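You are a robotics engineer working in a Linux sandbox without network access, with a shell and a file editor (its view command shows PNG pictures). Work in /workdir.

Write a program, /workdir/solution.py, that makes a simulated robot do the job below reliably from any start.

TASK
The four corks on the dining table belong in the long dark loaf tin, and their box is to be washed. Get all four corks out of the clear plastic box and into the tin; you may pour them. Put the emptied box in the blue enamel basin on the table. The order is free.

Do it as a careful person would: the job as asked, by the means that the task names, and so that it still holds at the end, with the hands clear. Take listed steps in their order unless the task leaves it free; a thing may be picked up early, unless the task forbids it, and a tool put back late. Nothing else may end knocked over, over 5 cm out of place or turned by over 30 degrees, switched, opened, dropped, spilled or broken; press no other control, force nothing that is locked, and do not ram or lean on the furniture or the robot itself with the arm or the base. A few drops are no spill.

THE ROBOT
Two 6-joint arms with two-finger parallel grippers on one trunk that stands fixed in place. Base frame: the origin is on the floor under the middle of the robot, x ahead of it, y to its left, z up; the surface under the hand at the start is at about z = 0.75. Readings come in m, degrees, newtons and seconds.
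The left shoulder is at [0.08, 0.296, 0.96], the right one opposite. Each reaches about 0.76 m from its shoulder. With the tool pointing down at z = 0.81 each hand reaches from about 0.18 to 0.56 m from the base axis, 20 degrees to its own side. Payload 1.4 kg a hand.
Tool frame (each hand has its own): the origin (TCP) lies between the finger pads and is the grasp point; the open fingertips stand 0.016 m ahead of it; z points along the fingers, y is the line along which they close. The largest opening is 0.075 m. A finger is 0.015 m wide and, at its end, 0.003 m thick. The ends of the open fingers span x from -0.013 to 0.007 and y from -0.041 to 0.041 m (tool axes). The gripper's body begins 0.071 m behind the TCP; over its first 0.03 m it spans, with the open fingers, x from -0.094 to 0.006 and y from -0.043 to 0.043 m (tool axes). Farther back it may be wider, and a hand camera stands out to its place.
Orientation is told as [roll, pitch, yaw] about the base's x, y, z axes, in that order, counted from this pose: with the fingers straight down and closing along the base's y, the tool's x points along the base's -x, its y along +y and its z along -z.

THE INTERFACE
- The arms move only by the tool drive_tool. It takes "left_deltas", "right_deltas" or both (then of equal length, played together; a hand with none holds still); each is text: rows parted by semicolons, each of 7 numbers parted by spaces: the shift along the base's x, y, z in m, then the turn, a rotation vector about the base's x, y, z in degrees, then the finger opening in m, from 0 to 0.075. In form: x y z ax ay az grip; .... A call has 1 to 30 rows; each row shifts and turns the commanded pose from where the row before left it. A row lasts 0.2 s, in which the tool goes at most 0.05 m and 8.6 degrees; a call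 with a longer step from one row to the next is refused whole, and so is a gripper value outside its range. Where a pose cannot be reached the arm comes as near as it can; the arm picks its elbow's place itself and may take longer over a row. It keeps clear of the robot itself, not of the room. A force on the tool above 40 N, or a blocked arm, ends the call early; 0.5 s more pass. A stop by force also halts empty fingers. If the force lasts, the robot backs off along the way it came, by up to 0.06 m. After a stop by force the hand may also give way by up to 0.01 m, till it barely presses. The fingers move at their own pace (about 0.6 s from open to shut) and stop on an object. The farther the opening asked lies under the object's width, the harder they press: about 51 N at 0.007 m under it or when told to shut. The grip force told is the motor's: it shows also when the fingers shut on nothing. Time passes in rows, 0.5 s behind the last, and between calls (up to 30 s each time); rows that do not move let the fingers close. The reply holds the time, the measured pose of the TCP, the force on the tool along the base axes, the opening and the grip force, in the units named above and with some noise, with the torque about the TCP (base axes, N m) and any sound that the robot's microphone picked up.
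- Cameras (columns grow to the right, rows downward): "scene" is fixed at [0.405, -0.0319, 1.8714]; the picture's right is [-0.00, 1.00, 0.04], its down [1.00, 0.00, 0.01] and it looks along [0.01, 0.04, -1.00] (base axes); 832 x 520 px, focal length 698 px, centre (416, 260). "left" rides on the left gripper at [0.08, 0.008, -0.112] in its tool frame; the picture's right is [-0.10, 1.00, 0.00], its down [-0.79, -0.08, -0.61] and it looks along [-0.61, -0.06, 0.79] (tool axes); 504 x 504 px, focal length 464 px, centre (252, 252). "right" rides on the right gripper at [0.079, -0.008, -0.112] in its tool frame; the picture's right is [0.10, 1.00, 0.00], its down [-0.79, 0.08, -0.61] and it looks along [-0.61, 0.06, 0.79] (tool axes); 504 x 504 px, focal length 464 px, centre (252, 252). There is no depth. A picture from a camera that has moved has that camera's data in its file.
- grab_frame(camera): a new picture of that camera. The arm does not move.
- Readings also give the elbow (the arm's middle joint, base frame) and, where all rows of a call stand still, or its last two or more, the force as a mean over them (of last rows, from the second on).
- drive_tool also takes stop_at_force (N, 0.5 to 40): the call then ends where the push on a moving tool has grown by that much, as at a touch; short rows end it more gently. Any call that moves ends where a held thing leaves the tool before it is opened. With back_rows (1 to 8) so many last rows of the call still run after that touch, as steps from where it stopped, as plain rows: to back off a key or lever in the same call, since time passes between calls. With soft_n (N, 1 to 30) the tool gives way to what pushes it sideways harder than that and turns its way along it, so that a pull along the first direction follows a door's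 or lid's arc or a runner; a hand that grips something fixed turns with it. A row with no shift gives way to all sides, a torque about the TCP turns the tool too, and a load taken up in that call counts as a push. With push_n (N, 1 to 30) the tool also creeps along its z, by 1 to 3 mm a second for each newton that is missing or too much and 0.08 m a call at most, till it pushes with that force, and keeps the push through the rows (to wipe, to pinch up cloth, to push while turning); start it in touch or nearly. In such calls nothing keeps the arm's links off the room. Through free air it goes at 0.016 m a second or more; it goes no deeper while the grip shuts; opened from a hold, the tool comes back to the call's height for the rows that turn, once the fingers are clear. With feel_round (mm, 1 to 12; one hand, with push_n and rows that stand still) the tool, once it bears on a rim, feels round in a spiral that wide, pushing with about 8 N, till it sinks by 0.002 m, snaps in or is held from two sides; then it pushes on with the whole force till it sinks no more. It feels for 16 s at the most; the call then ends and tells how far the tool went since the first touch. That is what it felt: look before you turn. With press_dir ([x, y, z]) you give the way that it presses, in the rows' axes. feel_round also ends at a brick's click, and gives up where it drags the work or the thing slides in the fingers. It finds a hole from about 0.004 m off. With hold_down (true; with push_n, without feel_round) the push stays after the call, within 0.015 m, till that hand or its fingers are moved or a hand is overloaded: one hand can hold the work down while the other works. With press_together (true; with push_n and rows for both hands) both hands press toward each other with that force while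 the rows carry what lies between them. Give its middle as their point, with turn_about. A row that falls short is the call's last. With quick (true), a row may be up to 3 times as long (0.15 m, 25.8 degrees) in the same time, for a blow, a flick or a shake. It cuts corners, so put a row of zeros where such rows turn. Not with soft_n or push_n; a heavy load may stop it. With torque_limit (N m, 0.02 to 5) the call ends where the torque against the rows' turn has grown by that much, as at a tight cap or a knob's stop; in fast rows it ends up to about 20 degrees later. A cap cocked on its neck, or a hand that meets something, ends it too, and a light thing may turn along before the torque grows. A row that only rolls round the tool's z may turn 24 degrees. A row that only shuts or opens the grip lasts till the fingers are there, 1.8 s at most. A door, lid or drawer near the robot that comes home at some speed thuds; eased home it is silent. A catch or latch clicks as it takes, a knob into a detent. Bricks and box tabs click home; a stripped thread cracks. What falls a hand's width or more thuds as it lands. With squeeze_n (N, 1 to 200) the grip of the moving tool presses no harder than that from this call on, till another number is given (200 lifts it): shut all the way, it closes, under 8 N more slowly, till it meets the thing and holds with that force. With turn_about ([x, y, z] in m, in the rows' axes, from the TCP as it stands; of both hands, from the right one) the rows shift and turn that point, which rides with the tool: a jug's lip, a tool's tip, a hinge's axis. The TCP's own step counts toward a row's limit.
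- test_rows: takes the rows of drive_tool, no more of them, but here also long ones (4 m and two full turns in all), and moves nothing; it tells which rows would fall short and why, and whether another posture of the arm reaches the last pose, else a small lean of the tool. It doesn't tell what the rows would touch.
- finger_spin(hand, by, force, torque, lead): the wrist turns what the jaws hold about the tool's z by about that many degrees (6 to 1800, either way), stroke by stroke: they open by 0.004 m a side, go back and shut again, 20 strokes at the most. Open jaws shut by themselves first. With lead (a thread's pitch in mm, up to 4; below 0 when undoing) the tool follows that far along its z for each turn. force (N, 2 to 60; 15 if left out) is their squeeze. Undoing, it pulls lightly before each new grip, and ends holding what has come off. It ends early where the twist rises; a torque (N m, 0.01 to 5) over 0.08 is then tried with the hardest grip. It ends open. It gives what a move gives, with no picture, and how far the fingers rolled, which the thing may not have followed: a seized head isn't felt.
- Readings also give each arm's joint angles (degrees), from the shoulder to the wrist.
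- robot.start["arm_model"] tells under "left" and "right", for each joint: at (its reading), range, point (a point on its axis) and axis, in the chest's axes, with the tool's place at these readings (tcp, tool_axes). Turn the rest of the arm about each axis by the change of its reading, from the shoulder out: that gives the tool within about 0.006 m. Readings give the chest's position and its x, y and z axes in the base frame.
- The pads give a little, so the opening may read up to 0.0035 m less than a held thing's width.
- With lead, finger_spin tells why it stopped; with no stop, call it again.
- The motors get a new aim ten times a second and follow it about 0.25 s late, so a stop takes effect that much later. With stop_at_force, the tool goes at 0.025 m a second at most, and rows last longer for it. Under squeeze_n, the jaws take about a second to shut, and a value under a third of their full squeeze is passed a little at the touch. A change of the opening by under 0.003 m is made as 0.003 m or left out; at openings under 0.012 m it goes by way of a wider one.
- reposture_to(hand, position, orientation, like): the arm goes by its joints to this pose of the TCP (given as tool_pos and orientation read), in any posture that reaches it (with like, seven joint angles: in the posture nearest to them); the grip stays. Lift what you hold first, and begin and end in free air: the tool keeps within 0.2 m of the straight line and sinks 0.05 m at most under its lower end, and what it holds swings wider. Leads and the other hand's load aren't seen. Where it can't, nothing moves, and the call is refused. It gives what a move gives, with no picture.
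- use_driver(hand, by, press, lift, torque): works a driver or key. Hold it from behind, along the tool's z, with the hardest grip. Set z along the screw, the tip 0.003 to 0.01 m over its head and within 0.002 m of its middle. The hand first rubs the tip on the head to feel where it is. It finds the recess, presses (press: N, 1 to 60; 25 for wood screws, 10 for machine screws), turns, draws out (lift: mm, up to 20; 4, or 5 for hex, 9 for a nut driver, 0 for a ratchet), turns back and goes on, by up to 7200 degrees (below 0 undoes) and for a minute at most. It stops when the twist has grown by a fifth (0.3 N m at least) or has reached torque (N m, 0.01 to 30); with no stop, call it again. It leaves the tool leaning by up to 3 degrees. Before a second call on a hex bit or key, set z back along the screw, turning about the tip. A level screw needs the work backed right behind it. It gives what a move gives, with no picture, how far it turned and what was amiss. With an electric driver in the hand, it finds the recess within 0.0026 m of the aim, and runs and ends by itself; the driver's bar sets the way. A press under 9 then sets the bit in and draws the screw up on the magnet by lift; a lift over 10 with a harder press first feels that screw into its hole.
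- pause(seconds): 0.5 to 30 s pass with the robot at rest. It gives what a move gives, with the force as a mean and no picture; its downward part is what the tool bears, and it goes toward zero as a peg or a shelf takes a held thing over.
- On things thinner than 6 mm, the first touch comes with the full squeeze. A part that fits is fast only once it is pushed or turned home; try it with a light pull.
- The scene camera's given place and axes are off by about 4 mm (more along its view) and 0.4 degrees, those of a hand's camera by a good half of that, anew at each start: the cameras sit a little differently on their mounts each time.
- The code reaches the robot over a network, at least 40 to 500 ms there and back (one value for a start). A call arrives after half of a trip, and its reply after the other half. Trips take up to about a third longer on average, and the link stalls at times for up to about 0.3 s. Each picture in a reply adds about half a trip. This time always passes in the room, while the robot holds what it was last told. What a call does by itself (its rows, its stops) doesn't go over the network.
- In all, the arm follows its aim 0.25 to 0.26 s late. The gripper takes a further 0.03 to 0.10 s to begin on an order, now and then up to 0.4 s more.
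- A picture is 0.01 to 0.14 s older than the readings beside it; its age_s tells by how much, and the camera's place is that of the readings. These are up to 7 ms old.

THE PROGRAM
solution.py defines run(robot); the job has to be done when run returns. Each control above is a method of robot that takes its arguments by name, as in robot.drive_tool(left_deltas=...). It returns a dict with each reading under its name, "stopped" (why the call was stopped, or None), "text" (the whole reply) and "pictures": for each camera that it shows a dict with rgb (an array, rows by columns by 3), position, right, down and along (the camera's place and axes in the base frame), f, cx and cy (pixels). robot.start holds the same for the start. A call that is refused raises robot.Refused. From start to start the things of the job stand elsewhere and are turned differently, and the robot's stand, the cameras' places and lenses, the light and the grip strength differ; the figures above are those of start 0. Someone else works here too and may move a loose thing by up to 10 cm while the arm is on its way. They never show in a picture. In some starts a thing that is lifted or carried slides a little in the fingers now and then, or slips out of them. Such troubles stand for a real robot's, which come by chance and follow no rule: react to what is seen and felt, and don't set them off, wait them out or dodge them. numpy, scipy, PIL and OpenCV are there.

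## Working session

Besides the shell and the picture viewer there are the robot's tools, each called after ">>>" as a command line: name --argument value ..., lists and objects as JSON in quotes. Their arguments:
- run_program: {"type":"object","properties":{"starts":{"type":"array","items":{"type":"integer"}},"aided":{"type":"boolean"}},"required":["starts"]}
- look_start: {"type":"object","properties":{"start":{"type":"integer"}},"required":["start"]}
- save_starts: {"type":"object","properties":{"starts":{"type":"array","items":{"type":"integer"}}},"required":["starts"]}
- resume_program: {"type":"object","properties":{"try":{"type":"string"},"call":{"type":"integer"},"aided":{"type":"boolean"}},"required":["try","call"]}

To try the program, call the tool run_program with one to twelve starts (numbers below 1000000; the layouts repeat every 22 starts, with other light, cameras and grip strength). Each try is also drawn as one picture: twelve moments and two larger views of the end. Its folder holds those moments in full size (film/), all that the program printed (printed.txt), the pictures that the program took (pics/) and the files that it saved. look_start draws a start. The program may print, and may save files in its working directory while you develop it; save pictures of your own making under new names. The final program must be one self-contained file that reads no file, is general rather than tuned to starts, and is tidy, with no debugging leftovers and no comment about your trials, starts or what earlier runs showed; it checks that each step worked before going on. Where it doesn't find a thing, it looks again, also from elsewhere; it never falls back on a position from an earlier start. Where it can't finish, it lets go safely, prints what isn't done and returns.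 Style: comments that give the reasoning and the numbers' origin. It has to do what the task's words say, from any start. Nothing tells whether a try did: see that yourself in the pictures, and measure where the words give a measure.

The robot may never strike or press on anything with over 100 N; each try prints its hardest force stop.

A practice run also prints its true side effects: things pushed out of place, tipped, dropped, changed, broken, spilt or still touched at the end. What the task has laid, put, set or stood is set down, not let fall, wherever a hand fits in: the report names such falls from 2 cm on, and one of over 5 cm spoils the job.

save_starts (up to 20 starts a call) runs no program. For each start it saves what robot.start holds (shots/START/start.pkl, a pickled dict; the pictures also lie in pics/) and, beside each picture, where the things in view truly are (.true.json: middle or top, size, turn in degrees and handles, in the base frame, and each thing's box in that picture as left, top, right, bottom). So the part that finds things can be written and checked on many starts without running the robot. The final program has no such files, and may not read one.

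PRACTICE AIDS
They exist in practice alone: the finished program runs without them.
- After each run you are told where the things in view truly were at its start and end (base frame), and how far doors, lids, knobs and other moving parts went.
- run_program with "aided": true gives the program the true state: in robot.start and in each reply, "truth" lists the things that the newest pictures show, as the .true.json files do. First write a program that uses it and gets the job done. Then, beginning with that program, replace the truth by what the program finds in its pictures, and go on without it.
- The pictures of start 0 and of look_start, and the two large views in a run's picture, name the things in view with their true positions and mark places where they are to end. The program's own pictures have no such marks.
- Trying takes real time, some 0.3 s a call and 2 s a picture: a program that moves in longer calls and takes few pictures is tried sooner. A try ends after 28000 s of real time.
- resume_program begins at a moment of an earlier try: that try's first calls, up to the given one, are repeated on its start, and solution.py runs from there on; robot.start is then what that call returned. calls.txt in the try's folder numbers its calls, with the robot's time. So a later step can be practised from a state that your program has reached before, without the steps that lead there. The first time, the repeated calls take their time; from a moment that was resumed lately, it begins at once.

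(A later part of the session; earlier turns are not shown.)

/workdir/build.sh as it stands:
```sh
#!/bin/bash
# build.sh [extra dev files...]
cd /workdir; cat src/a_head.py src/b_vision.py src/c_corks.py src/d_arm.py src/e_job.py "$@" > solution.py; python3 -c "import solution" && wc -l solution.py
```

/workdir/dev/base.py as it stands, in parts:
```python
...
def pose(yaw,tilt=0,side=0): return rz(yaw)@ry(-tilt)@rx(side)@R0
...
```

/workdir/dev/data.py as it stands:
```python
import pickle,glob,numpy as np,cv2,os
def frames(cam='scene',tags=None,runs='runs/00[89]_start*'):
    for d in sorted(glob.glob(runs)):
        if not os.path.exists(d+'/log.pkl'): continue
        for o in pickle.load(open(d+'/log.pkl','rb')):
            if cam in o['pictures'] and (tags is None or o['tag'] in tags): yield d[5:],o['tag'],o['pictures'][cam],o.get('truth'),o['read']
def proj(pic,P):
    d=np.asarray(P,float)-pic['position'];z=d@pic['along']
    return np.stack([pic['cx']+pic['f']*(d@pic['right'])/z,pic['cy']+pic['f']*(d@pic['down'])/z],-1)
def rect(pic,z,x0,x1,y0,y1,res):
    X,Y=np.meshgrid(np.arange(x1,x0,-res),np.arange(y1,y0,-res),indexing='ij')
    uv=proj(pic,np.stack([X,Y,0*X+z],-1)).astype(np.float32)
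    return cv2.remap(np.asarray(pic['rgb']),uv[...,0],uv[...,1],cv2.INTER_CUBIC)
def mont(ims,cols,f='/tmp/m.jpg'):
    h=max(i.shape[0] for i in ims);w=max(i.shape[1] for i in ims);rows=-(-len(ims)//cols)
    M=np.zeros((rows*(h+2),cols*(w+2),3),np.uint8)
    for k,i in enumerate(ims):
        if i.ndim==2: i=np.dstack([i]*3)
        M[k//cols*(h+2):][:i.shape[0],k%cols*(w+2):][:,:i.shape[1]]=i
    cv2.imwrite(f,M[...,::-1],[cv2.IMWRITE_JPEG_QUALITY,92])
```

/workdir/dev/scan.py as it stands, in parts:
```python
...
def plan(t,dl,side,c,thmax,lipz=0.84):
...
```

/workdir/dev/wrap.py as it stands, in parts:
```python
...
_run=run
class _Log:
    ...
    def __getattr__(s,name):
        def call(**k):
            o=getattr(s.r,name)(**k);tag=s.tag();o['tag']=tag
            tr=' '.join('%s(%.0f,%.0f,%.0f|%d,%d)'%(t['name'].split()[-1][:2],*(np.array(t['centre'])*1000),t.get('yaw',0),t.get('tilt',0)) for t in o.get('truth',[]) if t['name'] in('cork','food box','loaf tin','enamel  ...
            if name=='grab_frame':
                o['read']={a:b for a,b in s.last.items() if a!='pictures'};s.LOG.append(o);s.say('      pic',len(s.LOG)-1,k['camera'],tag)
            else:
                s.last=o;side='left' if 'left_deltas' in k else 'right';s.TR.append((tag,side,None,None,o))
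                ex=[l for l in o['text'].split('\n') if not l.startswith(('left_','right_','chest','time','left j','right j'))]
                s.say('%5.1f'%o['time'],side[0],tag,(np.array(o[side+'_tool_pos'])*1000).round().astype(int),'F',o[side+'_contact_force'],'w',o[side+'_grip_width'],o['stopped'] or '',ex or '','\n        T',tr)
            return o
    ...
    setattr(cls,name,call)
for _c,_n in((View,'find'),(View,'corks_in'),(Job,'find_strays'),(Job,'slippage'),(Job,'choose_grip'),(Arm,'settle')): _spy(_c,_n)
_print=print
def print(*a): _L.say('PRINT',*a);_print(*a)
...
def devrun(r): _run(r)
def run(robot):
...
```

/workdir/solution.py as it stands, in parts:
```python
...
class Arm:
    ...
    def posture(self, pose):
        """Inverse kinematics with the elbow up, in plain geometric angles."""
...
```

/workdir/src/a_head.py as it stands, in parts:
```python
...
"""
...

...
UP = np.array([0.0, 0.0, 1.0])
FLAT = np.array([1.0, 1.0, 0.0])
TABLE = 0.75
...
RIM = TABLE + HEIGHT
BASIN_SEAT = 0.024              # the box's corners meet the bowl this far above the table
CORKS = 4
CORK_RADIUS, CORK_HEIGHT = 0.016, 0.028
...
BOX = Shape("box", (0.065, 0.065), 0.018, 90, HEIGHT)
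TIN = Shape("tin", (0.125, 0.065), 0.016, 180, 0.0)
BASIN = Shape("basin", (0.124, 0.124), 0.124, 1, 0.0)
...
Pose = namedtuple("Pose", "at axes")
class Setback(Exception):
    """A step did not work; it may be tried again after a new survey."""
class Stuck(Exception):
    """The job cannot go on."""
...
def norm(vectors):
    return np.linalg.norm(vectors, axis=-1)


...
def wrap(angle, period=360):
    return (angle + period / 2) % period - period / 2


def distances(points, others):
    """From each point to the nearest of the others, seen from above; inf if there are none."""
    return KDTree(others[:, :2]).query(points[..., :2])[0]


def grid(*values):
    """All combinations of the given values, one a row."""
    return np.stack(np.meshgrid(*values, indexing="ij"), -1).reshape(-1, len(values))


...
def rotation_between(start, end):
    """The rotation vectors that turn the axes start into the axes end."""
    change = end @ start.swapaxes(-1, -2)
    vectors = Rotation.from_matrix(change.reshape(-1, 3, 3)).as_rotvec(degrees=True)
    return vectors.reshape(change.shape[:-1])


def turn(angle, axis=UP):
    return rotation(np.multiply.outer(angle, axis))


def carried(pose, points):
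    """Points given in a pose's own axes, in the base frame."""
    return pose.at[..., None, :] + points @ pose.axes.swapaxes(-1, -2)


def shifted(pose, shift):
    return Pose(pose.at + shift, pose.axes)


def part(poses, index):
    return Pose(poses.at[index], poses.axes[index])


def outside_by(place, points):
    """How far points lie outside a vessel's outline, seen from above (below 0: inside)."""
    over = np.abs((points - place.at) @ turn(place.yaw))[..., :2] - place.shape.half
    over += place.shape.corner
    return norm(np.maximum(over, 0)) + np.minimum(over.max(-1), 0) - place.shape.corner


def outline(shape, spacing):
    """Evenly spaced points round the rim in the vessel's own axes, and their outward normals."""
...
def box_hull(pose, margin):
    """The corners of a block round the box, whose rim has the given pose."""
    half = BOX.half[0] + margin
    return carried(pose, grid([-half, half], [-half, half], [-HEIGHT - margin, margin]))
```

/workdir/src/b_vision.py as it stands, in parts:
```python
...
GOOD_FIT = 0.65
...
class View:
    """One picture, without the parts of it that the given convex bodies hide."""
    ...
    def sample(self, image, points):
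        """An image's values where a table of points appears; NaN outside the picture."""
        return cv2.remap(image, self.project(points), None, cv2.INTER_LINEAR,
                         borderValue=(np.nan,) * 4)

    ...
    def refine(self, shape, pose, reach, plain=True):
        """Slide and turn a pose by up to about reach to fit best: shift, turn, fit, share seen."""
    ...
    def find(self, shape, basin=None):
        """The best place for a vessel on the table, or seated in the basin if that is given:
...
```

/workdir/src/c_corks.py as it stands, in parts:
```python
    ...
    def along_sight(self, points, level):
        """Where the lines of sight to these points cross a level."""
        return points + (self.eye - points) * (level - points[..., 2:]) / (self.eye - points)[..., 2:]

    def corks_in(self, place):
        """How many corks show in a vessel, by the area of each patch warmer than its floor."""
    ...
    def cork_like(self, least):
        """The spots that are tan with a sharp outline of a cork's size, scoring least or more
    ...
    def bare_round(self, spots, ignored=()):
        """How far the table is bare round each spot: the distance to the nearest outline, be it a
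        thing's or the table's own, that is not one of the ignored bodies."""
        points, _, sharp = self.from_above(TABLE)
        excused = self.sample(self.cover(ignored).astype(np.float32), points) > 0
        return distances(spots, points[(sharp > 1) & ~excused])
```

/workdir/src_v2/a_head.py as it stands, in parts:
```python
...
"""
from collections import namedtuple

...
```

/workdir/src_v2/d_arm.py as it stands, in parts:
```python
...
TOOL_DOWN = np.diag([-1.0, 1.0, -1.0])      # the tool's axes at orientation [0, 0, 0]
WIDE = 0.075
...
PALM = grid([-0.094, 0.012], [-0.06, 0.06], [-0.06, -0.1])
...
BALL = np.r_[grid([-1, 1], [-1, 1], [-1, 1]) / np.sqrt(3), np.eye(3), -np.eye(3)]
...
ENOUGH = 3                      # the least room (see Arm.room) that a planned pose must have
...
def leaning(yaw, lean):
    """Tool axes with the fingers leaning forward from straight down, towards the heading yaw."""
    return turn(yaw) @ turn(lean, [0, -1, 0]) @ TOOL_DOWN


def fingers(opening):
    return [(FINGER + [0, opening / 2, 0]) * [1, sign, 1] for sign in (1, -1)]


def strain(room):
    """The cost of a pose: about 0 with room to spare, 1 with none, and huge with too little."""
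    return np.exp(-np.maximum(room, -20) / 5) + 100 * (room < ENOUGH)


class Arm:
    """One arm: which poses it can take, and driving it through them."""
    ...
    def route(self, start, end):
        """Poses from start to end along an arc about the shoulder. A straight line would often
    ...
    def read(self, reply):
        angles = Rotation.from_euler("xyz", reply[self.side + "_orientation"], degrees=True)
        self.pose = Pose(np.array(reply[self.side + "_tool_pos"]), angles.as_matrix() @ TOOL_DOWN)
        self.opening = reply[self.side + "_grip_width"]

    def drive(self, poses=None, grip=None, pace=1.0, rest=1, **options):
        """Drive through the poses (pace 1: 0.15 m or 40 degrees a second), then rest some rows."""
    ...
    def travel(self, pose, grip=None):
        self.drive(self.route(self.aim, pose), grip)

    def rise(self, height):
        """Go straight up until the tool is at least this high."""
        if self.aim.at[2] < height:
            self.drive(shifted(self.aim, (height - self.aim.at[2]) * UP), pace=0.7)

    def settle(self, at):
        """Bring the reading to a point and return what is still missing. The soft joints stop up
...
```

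View /tmp/m.jpg

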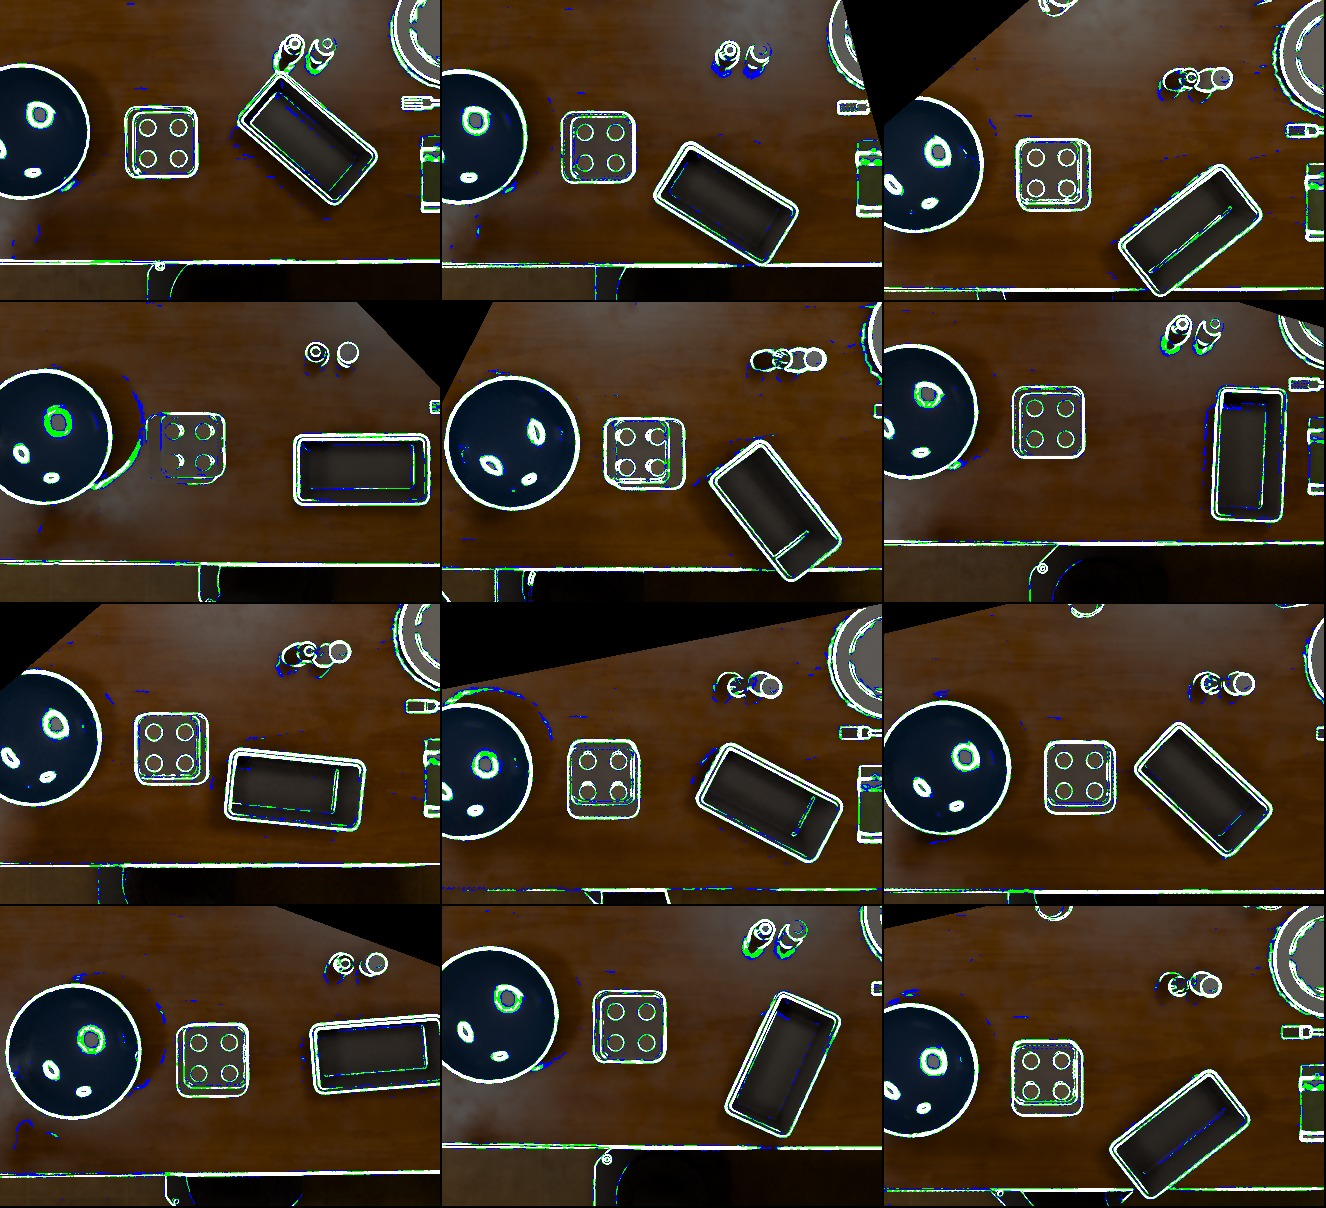

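```bash
cd /workdir && cat > src/e_job.py <<'E'


# ---------------------------------------------------------------------------- planning

# The pinched wall runs along the box's x, with the box on the hand's left (side 1) or right (-1).
Grip = namedtuple("Grip", "arm yaw side lean")
# Camera and readings together can be off by 22 mm; this opening still straddles the wall then.
STRADDLE = 0.06
# The box is carried with its foot 4 cm over the rims; lag and sag take half of that.
LIFT = 0.11
HOVER = 0.075                   # the fingers and the hand's camera are clear of all rims here
# Cork slides on plastic at a slope of 17 to 36 degrees, that is at a tip of 107 to 126. With the
# hand leaning by 60 degrees, the wrist reaches the last tip with some degrees to spare.
TIPS = np.linspace(0, 130, 17)
LAST_SAFE_TIP = 10              # up to this one of TIPS the wall still slopes back into the box
POUR_LEANS = (60,)
CARRY_LEANS = (30, 40, 50)
# Tipped this far askew, the box gathers the corks to a stream 8 cm wide, but does not yet heap
# them up in its corner, from where the upper ones would fly too far.
SPOUT = 25
FLIGHT = 0.04                   # the corks pass the tin's rim 1.5 to 6 cm ahead of the lip
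BETWEEN_ARMS = np.array([0.44, 0.04, RIM])      # well within the reach of both


def pinch_point(grip):
    """The tool in the box's axes: 13 mm under the rim, so that the inner finger stays above the
    corks, and 10 mm past the wall's middle, so that the hand's camera clears the wall behind."""
    return np.array([0.01, -grip.side * (BOX.half[1] - 0.001), -0.013])


def hand_for(grip, box):
    return Pose(box.at + box.axes @ pinch_point(grip), box.axes @ leaning(0, grip.lean))


def box_held(grip):
    """Where the box is by the arm's readings."""
    axes = grip.arm.pose.axes @ leaning(0, grip.lean).T
    return Pose(grip.arm.pose.at - axes @ pinch_point(grip), axes)


def plan_pour(grip, start, tin):
    """The cost and the poses, one for each of TIPS, of a pour into the middle of the tin.

    The stream fits the tin from any side. So the box's heading is free, and it is changed evenly
    during the pour as suits the wrist."""
    spout = turn(grip.side * SPOUT)[:, 0]
    # The middle of the stream, as far out as the box's leading corner.
    lip = spout * (outline(BOX, 0.002)[0] @ spout).max()
    headings = turn(np.arange(0, 360, 3))
    axes = headings @ turn(TIPS, np.cross(UP, spout))[:, None]
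    # The lip sinks to 2 cm over the tin's rim as the box's foot swings up.
    heights = 0.02 + (LIFT - 0.025) * np.maximum(np.cos(np.radians(TIPS)), 0)
    lips = tin.at - FLIGHT * headings @ spout + heights[:, None, None] * UP
    poses = hand_for(grip, Pose(lips - axes @ lip, axes))
    # The shakers, the highest things near the tin, stand about this much over its rim.
    strains = strain(grip.arm.room(poses, floor=RIM + 0.012))
    strains[0] = strain(grip.arm.room(grip.arm.route(start, part(poses, 0)))).max(0)
    choices = grid(np.arange(len(headings)), np.arange(-30, 31))    # first heading, its change
    columns = np.rint(choices[:, :1] + choices[:, 1:] * TIPS / TIPS[-1]).astype(int) % len(headings)
    rows = np.arange(len(TIPS))
    costs = strains[rows, columns].sum(-1) + 0.0003 * choices[:, 1] ** 2
    return costs.min(), part(poses, (rows, columns[costs.argmin()]))


def plan_putting(grip, start, spots, vessels):
    """For each spot (of the rim's middle), the cost and the pose of putting the box down there."""
    arm = grip.arm
    yaws = grip.yaw + np.arange(-90, 91, 10)
    axes = np.broadcast_to(turn(yaws)[:, None], (len(yaws), len(spots), 3, 3))
    down = hand_for(grip, Pose(spots, axes))
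    over = Pose(down.at * FLAT + start.at * UP, down.axes)
    costs = (strain(arm.room(down, vessels, opening=0.03))
             + strain(arm.room(arm.route(start, over))).max(0)
             + 0.00002 * (yaws[:, None] - grip.yaw) ** 2)
    return costs.min(0), part(down, (costs.argmin(0), np.arange(len(spots))))


def plan_reaching(arm, start, at, opening, vessels, view, ignored):
    """The cost and the pose of reaching down to a cork's place with the fingers this far open."""
    options = grid(np.arange(-180, 180, 10), (0, 10, 20, 30))
    axes = leaning(options[:, 0], options[:, 1])
    down = Pose(np.broadcast_to(at, (len(axes), 3)), axes)
    over = Pose(down.at * FLAT + (RIM + HOVER) * UP, axes)
    # Things other than the vessels are known by their outlines, and taken to be as high.
    hand = carried(down, np.concatenate([*fingers(opening), PALM]))
    gaps = np.hypot(view.bare_round(hand, ignored), np.maximum(hand[..., 2] - RIM, 0)).min(-1)
    costs = (strain(arm.room(down, vessels, TABLE - 0.01, opening))
             + strain(arm.room(arm.route(start, over))).max(0)
             + 3 * np.exp(-gaps / 0.01) + 0.005 * options[:, 1])
    return costs.min(), part(down, costs.argmin())


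# ---------------------------------------------------------------------------- the job

class Job:
    def __init__(self, robot):
        self.robot = robot
        self.arms = [Arm(robot, "right"), Arm(robot, "left")]
        self.held = None                # the Grip, while a hand holds the box
        self.cork_arm = None            # the arm that holds a cork
        self.overview = None            # the scene camera's view at the last survey
        self.lookalikes = None          # what looked like a cork while all four were in the box
        self.places = {}                # by shape
        self.corks = {BOX: 0, TIN: 0}
        self.strays = []                # the middles of corks that are in neither
        self.tries = Counter()

    # ---- looking

    def look(self, camera="scene", hide_box=True):
        bodies = [body for arm in self.arms if camera in ("scene", arm.side)
                  for body in arm.bodies(arm.pose, arm.opening, camera == arm.side)]
        if hide_box and self.held:
            bodies.append(box_hull(box_held(self.held), 0.015))
        return View(self.robot.grab_frame(camera=camera)["pictures"][camera], bodies)

    def views(self):
        """The scene camera's view, and after that, as far as needed, views from each hand."""
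        yield self.overview
        for arm in self.arms:
            for lean, height in ((20, 1.12), (8, 1.04)):
                for heading in arm.outward * np.array([20, -15, -50]):
                    at = arm.pivot * FLAT + turn(heading) @ [0.26, 0, height]
                    arm.travel(Pose(at, leaning(heading, lean)), WIDE)
                    yield self.look(arm.side)
            self.park(arm)

    def survey(self):
        """With the arms out of the way, find the vessels and account for the corks."""
        self.overview = self.look()
        self.places, self.corks, self.strays = {}, {BOX: 0, TIN: 0}, []
        for view in self.views():
            for shape in (BASIN, TIN, BOX):
                self.locate(shape, view)
            if len(self.places) < 3:
                continue
            if self.lookalikes is None:
                spots = self.overview.cork_like(0.4)
                self.lookalikes = spots[outside_by(self.places[BOX], spots) > 0]
            if self.corks[BOX] or self.corks[TIN] >= CORKS:
                break
            self.strays = self.find_strays(view)
            if self.strays:
                break
        for arm in self.arms:
            self.park(arm)
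        missing = [shape.name for shape in (BASIN, TIN, BOX) if shape not in self.places]
        if missing:
            raise Stuck("cannot find the " + " or the ".join(missing))

    def locate(self, shape, view):
        place = view.find(shape)
        if shape is BOX and BASIN in self.places:
            place = max(place, view.find(BOX, self.places[BASIN]), key=lambda found: found.fit)
        if place.fit >= GOOD_FIT:
            # The fit is kept to compare later scene pictures with, so a hand's picture gives none.
            self.places.setdefault(shape, place if view is self.overview else place._replace(fit=0))
            if shape in self.corks:
                self.corks[shape] = max(self.corks[shape], view.corks_in(place))

    def find_strays(self, view):
        strays = []
        for spot in view.cork_like(0.7):
            on_rim = view.along_sight(spot, RIM + CORK_HEIGHT / 2)
            gap = min(outside_by(place, spot) for place in self.places.values())
            if abs(outside_by(self.places[TIN], on_rim) + 0.003) < 0.008:
                strays.append(on_rim)
            # A hand's camera is only asked about the strip that a vessel hides from above.
            elif (gap > 0 and (view is self.overview or gap < 0.05)
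                  and distances(spot, self.lookalikes) > 0.025):
                strays.append(spot)
        return strays

    def follow(self, shape, view):
        """Whether the view shows a vessel away from its known place; if so, note the new one."""
        old, new = self.places[shape], view.find(shape)
        turned = abs(wrap(new.yaw - old.yaw, shape.symmetry))
        # A half hidden outline fits to about 5 mm and 4 degrees.
        moved = new.fit >= GOOD_FIT and (norm((new.at - old.at) * FLAT) > 0.01 or turned > 8)
        if moved:
            self.places[shape] = new
        return moved

    def has_moved(self, shape):
        """Look whether someone has moved a vessel. It is a setback if it is gone, or half hidden
        at a new place."""
        view, old = self.look(), self.places[shape]
        if self.follow(shape, view):
            return True
        _, _, fit, seen = view.refine(shape, Pose(old.at, turn(old.yaw)), 0.003)
        if fit < 0.6 * old.fit * seen:
            raise Setback(f"the {shape.name} is no longer where it was")
        return False

    def slippage(self, grip):
        """How far the held box is seen from where the readings put it. The same camera has placed
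        tin and basin, so its own error drops out along with the arm's and any slide in the grip."""
        shift, _, fit, seen = self.look(hide_box=False).refine(BOX, box_held(grip), 0.024, False)
        return shift, fit, seen

    # ---- handling the box

    def park(self, arm):
        if norm(arm.aim.at - arm.rest.at) > 0.001:
            arm.rise(RIM + LIFT)
            arm.travel(arm.rest)

    def choose_grip(self, leans, onward):
        """The best arm and wall for taking the box and going on as onward(grip, start) costs."""
        box, others = self.places[BOX], (self.places[TIN], self.places[BASIN])
        rim = carried(Pose(box.at, turn(box.yaw)), outline(BOX, 0.02)[0])
        options = []
        for arm in self.arms:
            for quarter, side, lean in grid(range(4), (1, -1), leans):
                grip = Grip(arm, box.yaw + 90 * quarter, side, lean)
                down = hand_for(grip, Pose(box.at, turn(grip.yaw)))
                up = shifted(down, LIFT * UP)
                start = arm.aim if arm.aim.at[2] > up.at[2] else up
                room = min(arm.room(down, others, TABLE - 0.01, STRADDLE),
                           arm.room(arm.route(start, up)).min())
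                if room >= ENOUGH:
                    # The hand should leave the box in sight, in case someone moves it.
                    cover = self.overview.cover(arm.bodies(shifted(down, HOVER * UP), STRADDLE))
                    hidden = np.nan_to_num(self.overview.sample(cover.astype(np.float32), rim[None]))
                    options.append((3 * strain(room) + 4 * hidden.mean() ** 2 + onward(grip, up),
                                    grip))
        cost, grip = min(options, key=lambda option: option[0], default=(np.inf, None))
        return grip if cost < 100 else None

    def take_box(self, leans, onward):
        """Pinch a wall and lift the box. Returns the grip, or None if there is none that serves."""
        for _ in range(5):
            grip = self.choose_grip(leans, onward)
            if grip is None:
                return None
            arm = grip.arm
            for other in self.arms:
                if other is not arm:
                    self.park(other)
            down = hand_for(grip, Pose(self.places[BOX].at, turn(grip.yaw)))
            arm.travel(shifted(down, LIFT * UP), STRADDLE)
            arm.drive(shifted(down, HOVER * UP))
            if not self.has_moved(BOX):
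                missing = arm.settle(down.at)
                if not self.has_moved(BOX):
                    break
            arm.rise(down.at[2] + LIFT + 0.005)
        else:
            raise Setback("the box keeps moving")
        if norm(missing) > 0.008:
            raise Setback("a finger has landed on something")
        # In stages, so that the first finger to touch slides the box gently to the middle.
        arm.drive(grip=0.03, rest=1)
        arm.drive(grip=0.012, rest=1)
        arm.drive(grip=0.0, rest=2, squeeze_n=200)
        self.held = grip
        self.check_hold()
        arm.drive(shifted(down, LIFT * UP), pace=0.7)
        self.check_hold()
        return grip

    def holds_box(self):
        # The wall reads 2 to 3 mm, fingers shut on nothing 0.
        return self.held is not None and 0.001 < self.held.arm.opening < 0.006

    def check_hold(self):
        if not self.holds_box():
            raise Setback("the box is not in the fingers")

    def put_down(self, down):
        """Lower the box until it stands, and only then let go."""
        arm = self.held.arm
        arm.settle(down.at - 0.002 * UP)
        arm.drive(grip=0.03, rest=3)
        self.held = None
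        arm.rise(RIM + LIFT)

    def plan_standing(self, grip, start, views):
        """The cost and pose of standing the box on bare table, as near between the arms as can be.
        Within 10 cm of its old place, bare ground can only be table, as the edge would show."""
        box, others = self.places[BOX], (self.places[TIN], self.places[BASIN])
        steps = np.arange(-3, 4) * 0.025
        spots = box.at * FLAT + grid(steps, steps, [RIM])
        own = [box_hull(Pose(box.at, turn(box.yaw)), 0.012)]
        bare = np.min([view.bare_round(spots, own) for view in views], 0)
        # A corner is 85 mm from the box's middle. The old place will do if no other is bare.
        spots = spots[(bare > 0.095) | (norm((spots - box.at) * FLAT) < 0.001)]
        costs, poses = plan_putting(grip, start, spots, others)
        gaps = np.min([outside_by(other, spots) for other in others], 0) - BOX.half[0]
        costs += 5 * norm(spots - BETWEEN_ARMS) + 3 * np.exp(-gaps / 0.025) + 100 * (gaps < 0.005)
        return costs.min(), part(poses, costs.argmin())

    def stand_box(self):
        grip, views = self.held, [self.overview, self.look()]
        grip.arm.rise(RIM + LIFT - 0.02)
        for _ in range(3):
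            _, down = self.plan_standing(grip, grip.arm.aim, views)
            grip.arm.travel(shifted(down, LIFT * UP))
            self.check_hold()
            view = self.look()
            if not any([self.follow(TIN, view), self.follow(BASIN, view)]):
                break
        self.put_down(down)

    def bring_box_nearer(self):
        if self.take_box(CARRY_LEANS,
                         lambda *start: self.plan_standing(*start, [self.overview])[0]) is None:
            raise Stuck("neither hand can reach the box")
        self.stand_box()

    # ---- the steps

    def pour(self):
        grip = self.take_box(POUR_LEANS, lambda *start: plan_pour(*start, self.places[TIN])[0])
        if grip is None:
            return self.bring_box_nearer()
        for _ in range(4):
            cost, path = plan_pour(grip, grip.arm.aim, self.places[TIN])
            if cost >= 100:
                raise Setback("the tin is out of reach with this grip")
            grip.arm.travel(part(path, 0))
            self.check_hold()
            if not self.has_moved(TIN) and self.tip(grip, path):
                break
        self.stand_box()

    def tip(self, grip, path):
        """Tip the box along the path and back. False if the tin was moved before any cork left."""
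        arm = grip.arm
        self.slippage(grip)
        try:
            arm.drive(part(path, slice(1, LAST_SAFE_TIP + 1)), rest=2)
            self.check_hold()
            if self.has_moved(TIN):
                return False
            error = arm.pose.at - arm.aim.at
            # Slowly, so that the corks leave as soon as they slide, and at little speed.
            arm.drive(shifted(part(path, slice(LAST_SAFE_TIP, None)), -error * FLAT),
                      pace=0.2, rest=4)
            # A few tugs along the wall pull it from under any cork that still clings.
            tugs = np.multiply.outer([-0.012, 0] * 3, box_held(grip).axes[:, 2])
            arm.drive(Pose(arm.aim.at + tugs, np.stack([arm.aim.axes] * len(tugs))), rest=4)
            return True
        finally:
            reached = norm(rotation_between(arm.aim.axes, path.axes)).argmin()
            arm.drive(part(path, slice(reached, None, -1)))

    def plan_seating(self, grip, start):
        seat = self.places[BASIN].at + BASIN_SEAT * UP
        costs, poses = plan_putting(grip, start, seat[None], [self.places[TIN]])
        return costs[0], part(poses, 0)

    def box_to_basin(self):
        grip = self.take_box(CARRY_LEANS, lambda *start: self.plan_seating(*start)[0])
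        if grip is None:
            return self.bring_box_nearer()
        arm = grip.arm
        for _ in range(4):
            cost, down = self.plan_seating(grip, arm.aim)
            if cost >= 100:
                raise Setback("the basin is out of reach with this grip")
            arm.travel(shifted(down, (LIFT - BASIN_SEAT) * UP))
            self.check_hold()
            if not self.has_moved(BASIN):
                self.slippage(grip)
                return self.put_down(down)
        raise Setback("the basin keeps moving")

    def fetch_cork(self):
        """Pick up a cork that has bounced out, and set it down in the tin."""
        cork = self.strays[self.tries[self.fetch_cork] % len(self.strays)]
        itself = [cork + 1.7 * CORK_RADIUS * BALL]
        # The fingertips then end 6 mm over what the cork lies on.
        above = 0.008 * UP
        plans = [(*plan_reaching(arm, arm.aim, cork + above, STRADDLE, self.places.values(),
                                 self.overview, itself), arm) for arm in self.arms]
        cost, down, arm = min(plans, key=lambda plan: plan[0] + 0.3 * plan[2].outward
                              * np.sign(BETWEEN_ARMS[1] - self.places[TIN].at[1]))
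        if cost >= 100:
            raise Setback("a cork lies out of reach")
        arm.travel(Pose(down.at * FLAT + (RIM + HOVER) * UP, down.axes), STRADDLE)
        # The hand's own camera shares the error of the readings, so that drops out from close by.
        for height in (0.08, 0.045):
            arm.settle(cork + above + height * UP)
            view = self.look(arm.side)
            spots = view.along_sight(view.cork_like(0.5), cork[2])
            if not distances(cork, spots) < 0.04:
                raise Setback("the cork is no longer where it was")
            cork = spots[norm(spots - cork).argmin()]
        arm.settle(cork + above)
        arm.drive(grip=0.0, rest=8, squeeze_n=20)
        self.cork_arm = arm
        arm.rise(RIM + HOVER)
        self.drop_off_cork()

    def holds_cork(self):
        # The cork tapers from 32 to 24 mm.
        return self.cork_arm is not None and 0.018 < self.cork_arm.opening < 0.042

    def drop_off_cork(self):
        arm, view = self.cork_arm, self.overview
        for _ in range(4):
            tin = self.places[TIN]
            spots = carried(Pose(tin.at, turn(tin.yaw)), grid(np.arange(-3, 4) * 0.02, [0], [0]))
            spot = spots[view.bare_round(spots * FLAT + TABLE * UP).argmax()]
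            # The cork's foot comes to within 5 mm of the tin's floor. The fingers open lengthwise.
            poses = Pose(spot * FLAT + (TABLE + 0.031) * UP,
                         leaning(*grid(tin.yaw + np.arange(60, 421, 10)[np.arange(37) % 18 <= 6],
                                       (0, 10, 20)).T))
            rooms = arm.room(Pose(np.broadcast_to(poses.at, (len(poses.axes), 3)), poses.axes))
            down = Pose(poses.at, poses.axes[rooms.argmax()])
            arm.travel(Pose(spot + HOVER * UP, down.axes))
            if not self.holds_cork():
                raise Setback("the cork is not in the fingers")
            if not self.has_moved(TIN):
                break
        arm.settle(down.at)
        arm.drive(grip=0.045, rest=3)
        self.cork_arm = None
        arm.rise(RIM + HOVER)

    # ---- the whole

    def free_hands(self):
        """Set down whatever a setback has left in a hand, and take both arms out of the way."""
        if self.holds_box():
            self.stand_box()
        if self.holds_cork():
            self.drop_off_cork()
        self.held = self.cork_arm = None
        for arm in self.arms:
            if arm.grip < 0.03:
                arm.drive(grip=0.03, rest=3)
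            self.park(arm)

    def box_in_basin(self):
        return BOX in self.places and self.places[BOX].at[2] > RIM + BASIN_SEAT / 2

    def next_step(self):
        """The first step that is still needed and has not been tried too often, if any."""
        for step, needed in ((self.pour, self.corks[BOX]),
                             (self.box_to_basin, not self.corks[BOX] and not self.box_in_basin()),
                             (self.fetch_cork, self.strays)):
            if needed and self.tries[step] < TRIES:
                self.tries[step] += 1
                return step
        return None

    def undone(self):
        """What the last survey shows to be left of the job."""
        left = []
        if self.corks[TIN] < CORKS or self.corks[BOX]:
            left.append(f"{min(self.corks[TIN], CORKS)} of the {CORKS} corks are seen in the tin")
        if not self.box_in_basin():
            left.append("the box is not seen in the basin")
        if self.holds_box() or self.holds_cork():
            left.append("a hand could not set down what it holds")
        return left


TRIES = 6                       # of each step: enough to fetch every cork, or for a few setbacks


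def run(robot):
    job, stuck = Job(robot), False
    for _ in range(4 * TRIES):
        try:
            job.free_hands()
            if stuck:
                break
            job.survey()
            step = job.next_step()
            if step is None:
                break
            step()
        except (Setback, robot.Refused) as setback:
            print(f"Setback: {setback}.")
        except Stuck as reason:
            print(f"Giving up: {reason}.")
            stuck = True
    undone = job.undone()
    print("Not done: " + "; ".join(undone) + "." if undone
          else "Done: the corks are in the tin and the box is in the basin.")
E
python3 - <<'E'
def sub(f,a,b):
    s=open(f).read();assert s.count(a)==1,(f,a,s.count(a));open(f,'w').write(s.replace(a,b))
sub('src/a_head.py','from collections import namedtuple','from collections import Counter, namedtuple')
sub('dev/wrap.py',"(View,'strays')","(Job,'find_strays')")
sub('dev/wrap.py',"def devrun(r): _run(r)","""_tip=Job.tip
def _tiplog(self,grip,path):
    _L.LOG.append(dict(pictures={},tag='plan',tin=tuple(self.places[TIN][1:]),path=tuple(path),grip=(grip.arm.side,*grip[1:])));return _tip(self,grip,path)
Job.tip=_tiplog
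def devrun(r): _run(r)""")
sub('dev/wrap.py',"o['read']=s.last;","o['read']={a:b for a,b in s.last.items() if a!='pictures'};")
E
./build.sh dev/wrap.py; sed -n 1,40p dev/t7.py
```

```text
1013 solution.py
import pickle,sys,time
sys.path[:0]=['dev','.']
from solution import *
from data import frames
class Rb: start=pickle.load(open('shots/3/start.pkl','rb'))
for d,tag,pic,tr,rd in frames(tags=['survey']):
    j=Job(Rb)
    for a in j.arms: a.aim=a.pose=a.rest
    j.overview=v=View(pic,[]);t0=time.time()
    for sh in(BASIN,TIN,BOX): j.locate(sh,v)
    t1=time.time();g=j.choose_grip(POUR_LEANS,lambda *s: plan_pour(*s,j.places[TIN])[0]);t2=time.time()
    up=shifted(hand_for(g,Pose(j.places[BOX].at,turn(g.yaw))),LIFT*UP);c,path=plan_pour(g,up,j.places[TIN]);c2,dn=j.plan_standing(g,part(path,0));g.arm.pose=dn
    g2=j.choose_grip(CARRY_LEANS,lambda *s: j.plan_seating(*s)[0])
    print(d[9:].ljust(5),'%.1f %.1f'%(t1-t0,t2-t1),j.corks_in_box,j.corks_in_tin,g.arm.side,round(wrap(g.yaw)),g.side,'cost %.1f'%c,'room %.0f'%g.arm.room(path,floor=RIM+.012).min(),'stand %.1f'%c2,((box_held(g).at-j.places[BOX].at)*1000).round()[:2],g2.arm.side,round(wrap(g2.yaw)),g2.side,g2.lean)
```

```bash
cd /workdir && ./build.sh && sed -i 's/j.plan_standing(g,part(path,0))/j.plan_standing(g,part(path,0),[v])/; s/j.corks_in_box,j.corks_in_tin/j.corks[BOX],j.corks[TIN]/' dev/t7.py && python3 dev/t7.py; ./build.sh dev/wrap.py
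```

```text
965 solution.py
1013 solution.pyTraceback (most recent call last):
  File "/workdir/dev/t7.py", line 12, in <module>
    up=shifted(hand_for(g,Pose(j.places[BOX].at,turn(g.yaw))),LIFT*UP);c,path=plan_pour(g,up,j.places[TIN]);c2,dn=j.plan_standing(g,part(path,0),[v]);g.arm.pose=dn
                                                     ^^^^^
AttributeError: 'NoneType' object has no attribute 'yaw'
```

```bash
cd /workdir && ./build.sh && cat > dev/t9.py <<'E'
import pickle,sys,time
sys.path[:0]=['dev','.']
from solution import *
import solution as S
from data import frames
class Rb: start=pickle.load(open('shots/3/start.pkl','rb'))
J=[]
for d,tag,pic,tr,rd in frames(tags=['survey']):
    j=Job(Rb)
    for a in j.arms: a.aim=a.pose=a.rest
    j.overview=v=View(pic,[])
    for sh in(BASIN,TIN,BOX): j.locate(sh,v)
    J.append((d,j))
for lean in(60,65):
  for top in(120,124,128,132):
    S.TIPS=np.linspace(0,top,17);R=[]
    for d,j in J:
        g=j.choose_grip((lean,),lambda *s: plan_pour(*s,j.places[TIN])[0])
        if g is None: R.append('-');continue
        up=shifted(hand_for(g,Pose(j.places[BOX].at,turn(g.yaw))),LIFT*UP);c,path=plan_pour(g,up,j.places[TIN])
        R.append('%.0f'%g.arm.room(path,floor=RIM+.012).min())
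    print(lean,top,' '.join(r.rjust(2) for r in R))
E
python3 dev/t9.py
```

```text
965 solution.py
60 120 13 13 13 13 13 13 13 13 13 13 13 13 13 13 13 13 13 13 13 13 13 13 13 13
60 124  9  9  9  9  9  9  9  9  9  9  9  9  9  9  9  9  9  9  9  9  9  9  9  9
60 128  4  4  4  4  4  4  4  4  4  4  4  4  4  4  4  4  4  4  4  4  4  4  4  4
60 132  -  -  -  -  -  -  -  -  -  -  -  -  -  -  -  -  -  -  -  -  -  -  -  -
65 120 17 17 16 17 17 17 17 17 17 17 17 17 17 17 17 17 17 17 17 17 17 17 17 17
65 124 13 13 13 13 13 13 13 13 13 13 13 13 13 13 13 13 13 13 13 13 13 13 13 13
65 128  8  8  8  8  8  8  8  8  8  8  8  8  8  8  8  8  8  8  8  8  8  8  8  8
65 132  3  3  3  3  3  3  3  3  3  3  3  3  3  3  3  3  3  3  3  3  3  3  3  3
```

```bash
cd /workdir && sed -i 's/TIPS = np.linspace(0, 130, 17)/TIPS = np.linspace(0, 126, 17)/' src/e_job.py && cat > dev/x1.py <<'E'
TIPS=np.linspace(0,116,17);LAST_SAFE_TIP=11
E
./build.sh dev/wrap.py dev/x1.py
```

```text
1014 solution.py
```

>>> run_program --starts '[108]' --aided true

```text
start 108: the program ran to its end; ended at 161 s after 77 calls; force stops 0; side effects: none; picture: runs/012_start108/film.png
truly, at the start (base frame, m): cork middle [0.5, 0.01, 0.768], turned 90.0 degrees; loaf tin middle [0.399, -0.183, 0.785], turned 91.0 degrees; cork middle [0.5, 0.07, 0.768], turned 90.0 degrees; cork middle [0.44, 0.01, 0.768], turned 90.0 degrees; cork middle [0.44, 0.07, 0.768], turned 90.0 degrees; food box middle [0.47, 0.04, 0.785], turned 90.0 degrees; enamel basin middle [0.49, 0.3, 0.786], turned 90.0 degrees
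truly, at the end (base frame, m): cork middle [0.381, -0.209, 0.768], turned -158.0 degrees; loaf tin middle [0.399, -0.183, 0.785], turned 91.0 degrees; cork middle [0.405, -0.273, 0.768], turned -108.0 degrees; cork middle [0.412, -0.209, 0.768], turned -2.0 degrees; cork middle [0.384, -0.241, 0.768], turned 66.0 degrees; food box middle [0.496, 0.294, 0.809], turned 105.0 degrees; enamel basin middle [0.49, 0.298, 0.786], turned 92.0 degrees; napkin middle [0.41, -0.55, 0.752], its own corners [[0.486, -0.627, 0.751], [0.487, -0.62, 0.752], [0.481, -0.622, 0.753], [0.48, -0.623, 0.754]], 26% lying open; fork middle [0.55, -0.53, 0.752], turned 90.0 degrees
Done: the corks are in the tin and the box is in the basin.
```

```bash
cd /workdir && grep -A1 -E 'pour/tip' runs/012_start108/log.txt | cut -c1-230; grep -E 'slippage \[|corks_in|PRINT' runs/012_start108/log.txt | tr '\n' ' '
```

```text
      = corks_in 0       = corks_in 4       = slippage [-10  -4   0] 0.87 0.64       = corks_in 0       = corks_in 3       = slippage [ 4 11  0] 0.76 0.46       = corks_in 4       = corks_in 0       = slippage [ 4 -6  0] 0.75 0.59       = corks_in 4       = corks_in 0 PRINT Done: the corks are in the tin and the box is in the basin. 
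```

```bash
cd /workdir && grep -A1 -E '^ *[0-9.]+ r .*tip' runs/012_start108/log.txt | cut -c1-230
```

```text
 37.0 r pour/_tiplog/tip [ 464 -245  949] F [-4.5, -2.1, -1.3] w 0.002   
        T co(396,-270,889|4,75) ti(399,-183,785|91,0) co(428,-268,889|9,75) co(365,-270,889|58,71) co(380,-265,863|11,77) bo(397,-261,928|23,78) ba(490,300,786|90,0)
--
 44.4 r pour/_tiplog/tip [ 464 -185  933] F [-1.8, -2.5, -0.3] w 0.002   
        T co(400,-241,885|10,89) ti(399,-183,785|91,0) co(428,-239,888|-9,96) co(366,-244,885|-11,95) co(383,-253,865|-11,113) bo(396,-214,918|-28,112) ba(490,300,786|90,0)
 47.0 r pour/_tiplog/tip [ 465 -186  935] F [-2.2, -2.7, 0.1] w 0.002   
        T co(402,-243,887|10,89) ti(399,-183,785|91,0) co(429,-241,891|-9,96) co(367,-245,887|-11,95) co(385,-255,868|-11,113) bo(397,-216,920|-28,112) ba(490,300,786|90,0)
 51.2 r pour/_tiplog/tip [ 463 -320  914] F [-3.9, 4.7, -0.4] w 0.002   
        T co(393,-264,878|11,23) ti(399,-183,785|91,0) co(420,-265,877|28,18) co(359,-268,877|77,16) co(373,-244,874|37,2) bo(394,-305,892|64,2) ba(490,300,786|90,0)
--
 97.6 r pour/_tiplog/tip [414 -90 950] F [-0.3, 0.8, 0.4] w 0.002   
        T co(334,-100,852|71,152) ti(399,-183,785|91,0) co(376,-73,876|96,65) co(323,-101,878|27,77) co(356,-88,864|20,72) bo(353,-93,917|34,79) ba(490,300,786|90,0)
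--
105.0 r pour/_tiplog/tip [ 447 -138  934] F [-1.0, 1.4, 1.1] w 0.002  ['heard: thud'] 
        T co(381,-209,768|-158,82) ti(399,-183,785|91,0) co(405,-273,768|-107,82) co(412,-209,768|-2,0) co(384,-241,768|66,180) bo(372,-132,914|21,112) ba(490,300,786|90,0)
107.6 r pour/_tiplog/tip [ 445 -137  935] F [-5.1, 0.6, -0.5] w 0.002   
        T co(381,-209,768|-158,82) ti(399,-183,785|91,0) co(405,-273,768|-107,82) co(412,-209,768|-2,0) co(384,-241,768|66,180) bo(371,-130,916|21,112) ba(490,300,786|90,0)
111.8 r pour/_tiplog/tip [370 -31 912] F [-1.5, -5.2, -1.3] w 0.002   
        T co(381,-209,768|-158,82) ti(399,-183,785|91,0) co(405,-273,768|-108,82) co(412,-209,768|-2,0) co(384,-241,768|66,180) bo(337,-75,878|59,7) ba(490,300,786|90,0)
```

```bash
cd /workdir && sed -n 14,24p runs/012_start108/calls.txt | cut -c1-150; cat > dev/t10.py <<'E'
import pickle,sys,time
sys.path[:0]=['dev','.']
from solution import *
class Rb: start=pickle.load(open('shots/3/start.pkl','rb'))
arm=Arm(Rb,'right');tin=np.array([0.4,-0.2,RIM])
print(arm.limits)
for side in(1,-1):
  g=Grip(arm,0,side,60);print('side',side)
  for th in(118,126,134,142):
    R=[]
    for de in(-10,0,10,25,35,45,60):
        sp=turn(side*de)[:,0];lip=sp*(outline(BOX,0.002)[0]@sp).max();H=turn(np.arange(0,360,3));ax=H@turn(th,np.cross(UP,sp))
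        P=hand_for(g,Pose(tin-0.04*H@sp+0.02*UP-ax@lip,ax));r=arm.room(P,floor=RIM+.012);i=r.argmax()
        J=arm.signs*arm.posture(part(P,i)).joints+arm.zeros;m=np.minimum(J-arm.limits[:,0],arm.limits[:,1]-J)
        R.append('%3.0f@%3d j%d'%(r[i],wrap(3*i+side*de),m.argmin()))
    print(th,*R)
E
./build.sh; python3 dev/t10.py
```

```text
14 32.9 s drive_tool
15 33.0 s grab_frame
16 33.8 s grab_frame
17 37.0 s drive_tool
18 37.1 s grab_frame
19 44.4 s drive_tool
20 47.0 s drive_tool
21 51.2 s drive_tool
22 51.2 s grab_frame
23 56.2 s drive_tool
24 56.2 s grab_frame
965 solution.py
[[-148.  173.]
 [ -88.  118.]
 [   2.  175.]
 [ -88.   88.]
 [   2.  178.]
 [-118.  118.]]
side 1
118   1@116 j3   6@108 j3  11@103 j3  15@ 94 j3  17@ 89 j3  18@102 j4  13@ 99 j4
126  -6@116 j3  -1@126 j4   3@136 j5   6@-101 j3   8@ 92 j3   9@-132 j4   4@-144 j4
134 -14@119 j3  -9@111 j3  -6@106 j3  -2@100 j3  -1@-121 j3  -0@-138 j4 -22@-138 j3
142 -21@125 j3 -17@117 j3 -14@112 j3 -11@112 j4 -10@104 j4 -13@-132 j3 -29@-132 j3
side -1
118   1@ 85 j3   6@ 96 j3  11@113 j3  15@137 j3  17@148 j3  18@159 j3  14@-66 j4
126  -6@ 85 j3  -1@126 j4   3@113 j3   6@134 j3   8@148 j3   9@159 j3   4@177 j4
134 -14@ 97 j3  -9@ 99 j3  -6@134 j4  -2@134 j3  -1@148 j3  -0@165 j4 -22@171 j3
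142 -21@ 91 j3 -17@102 j3 -14@113 j3 -11@134 j3 -10@151 j3 -13@165 j3 -29@165 j3
```

```bash
cd /workdir && cat > dev/x2.py <<'E'
def run(robot):
    s=robot.start
    ax=Rotation.from_euler("xyz",s["right_orientation"],degrees=True).as_matrix()@TOOL_DOWN@leaning(0,60).T
    z=ax[:,2];lat=np.cross(UP,z);lat/=norm(lat)
    def go(name,rows,**k):
        rows=rows+[[0]*6]*2
        o=robot.drive_tool(right_deltas='; '.join(' '.join('%.5f'%v for v in [*r,0]) for r in rows),**k)
        cs=[(*(np.array(t['centre'])*1000).round().astype(int).tolist(),int(t['tilt'])) for t in o['truth'] if t['name']=='cork']
        print(name,o['stopped'] or '','reach' in o['text'],*cs)
        return max(c[2] for c in cs)<810
    Z=[0,0,0]
    def osc(v,n,hold=1): 
        v=np.array(v)/hold;return [v/2]*hold+([-v]*hold+[v]*hold)*n+[-v/2]*hold
    go('none',[])
    for name,rows in(('lat12',osc([*lat*0.012,*Z],4)),('twist8',osc([*Z,*z*8],4)),('tug24',osc([*z*-0.024,*Z],4)),('lat24',osc([*lat*0.024,*Z],4)),('tug40',osc([*z*-0.04,*Z],4)),('lat40',osc([*lat*0.04,*Z],4))):
        if go(name,rows): break
E
./build.sh dev/x2.py
```

```text
981 solution.py
```

>>> resume_program --try "012_start108" --call 19 --aided true

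```text
start 108: the program ran to its end; ended at 54 s after 4 calls; force stops 0; side effects: food box is still touched; picture: runs/013_start108/film.png
truly, at the start (base frame, m): cork middle [0.5, 0.01, 0.768], turned 90.0 degrees; loaf tin middle [0.399, -0.183, 0.785], turned 91.0 degrees; cork middle [0.5, 0.07, 0.768], turned 90.0 degrees; cork middle [0.44, 0.01, 0.768], turned 90.0 degrees; cork middle [0.44, 0.07, 0.768], turned 90.0 degrees; food box middle [0.47, 0.04, 0.785], turned 90.0 degrees; enamel basin middle [0.49, 0.3, 0.786], turned 90.0 degrees
truly, at the end (base frame, m): cork middle [0.422, -0.177, 0.768], turned 126.0 degrees; loaf tin middle [0.399, -0.183, 0.785], turned 91.0 degrees; cork middle [0.393, -0.122, 0.768], turned 37.0 degrees; cork middle [0.39, -0.163, 0.768], turned -59.0 degrees; cork middle [0.371, -0.191, 0.768], turned -8.0 degrees; food box middle [0.395, -0.215, 0.919], turned -29.0 degrees; enamel basin middle [0.49, 0.3, 0.786], turned 90.0 degrees; pepper shaker middle [0.65, -0.21, 0.792], turned 90.0 degrees; salt shaker middle [0.65, -0.27, 0.792], turned 90.0 degrees; fork middle [0.55, -0.53, 0.752], turned 90.0 degrees; napkin middle [0.41, -0.55, 0.752], its own corners [[0.486, -0.627, 0.751], [0.487, -0.62, 0.752], [0.481, -0.622, 0.753], [0.48, -0.623, 0.754]], 26% lying open; tumbler middle [0.81, 0.03, 0.808], turned 90.0 degrees; tumbler middle [0.83, -0.37, 0.808], turned 90.0 degrees
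none  False (400, -241, 885, 89) (428, -239, 888, 96) (366, -243, 885, 95) (383, -253, 865, 113)
lat12  False (400, -241, 883, 89) (427, -238, 886, 96) (366, -243, 884, 95) (383, -253, 864, 113)
twist8  False (400, -239, 879, 89) (427, -237, 882, 97) (366, -241, 880, 95) (383, -251, 860, 114)
tug24  False (422, -177, 768, 82) (393, -122, 768, 180) (390, -163, 768, 82) (371, -191, 768, 180)
```

```bash
cd /workdir && python3 - <<'E'
def sub(f,a,b):
    s=open(f).read();assert s.count(a)==1,(f,a,s.count(a));open(f,'w').write(s.replace(a,b))
sub('src/e_job.py','''            # A few tugs along the wall pull it from under any cork that still clings.
            tugs = np.multiply.outer([-0.012, 0] * 3, box_held(grip).axes[:, 2])
''','''            # Tugs of 24 mm a row act like 10 degrees more, and free any cork that still clings.
            tugs = np.multiply.outer([0.01, -0.014] * 4 + [0], box_held(grip).axes[:, 2])
''')
E
./build.sh dev/wrap.py
```

```text
1013 solution.py
```

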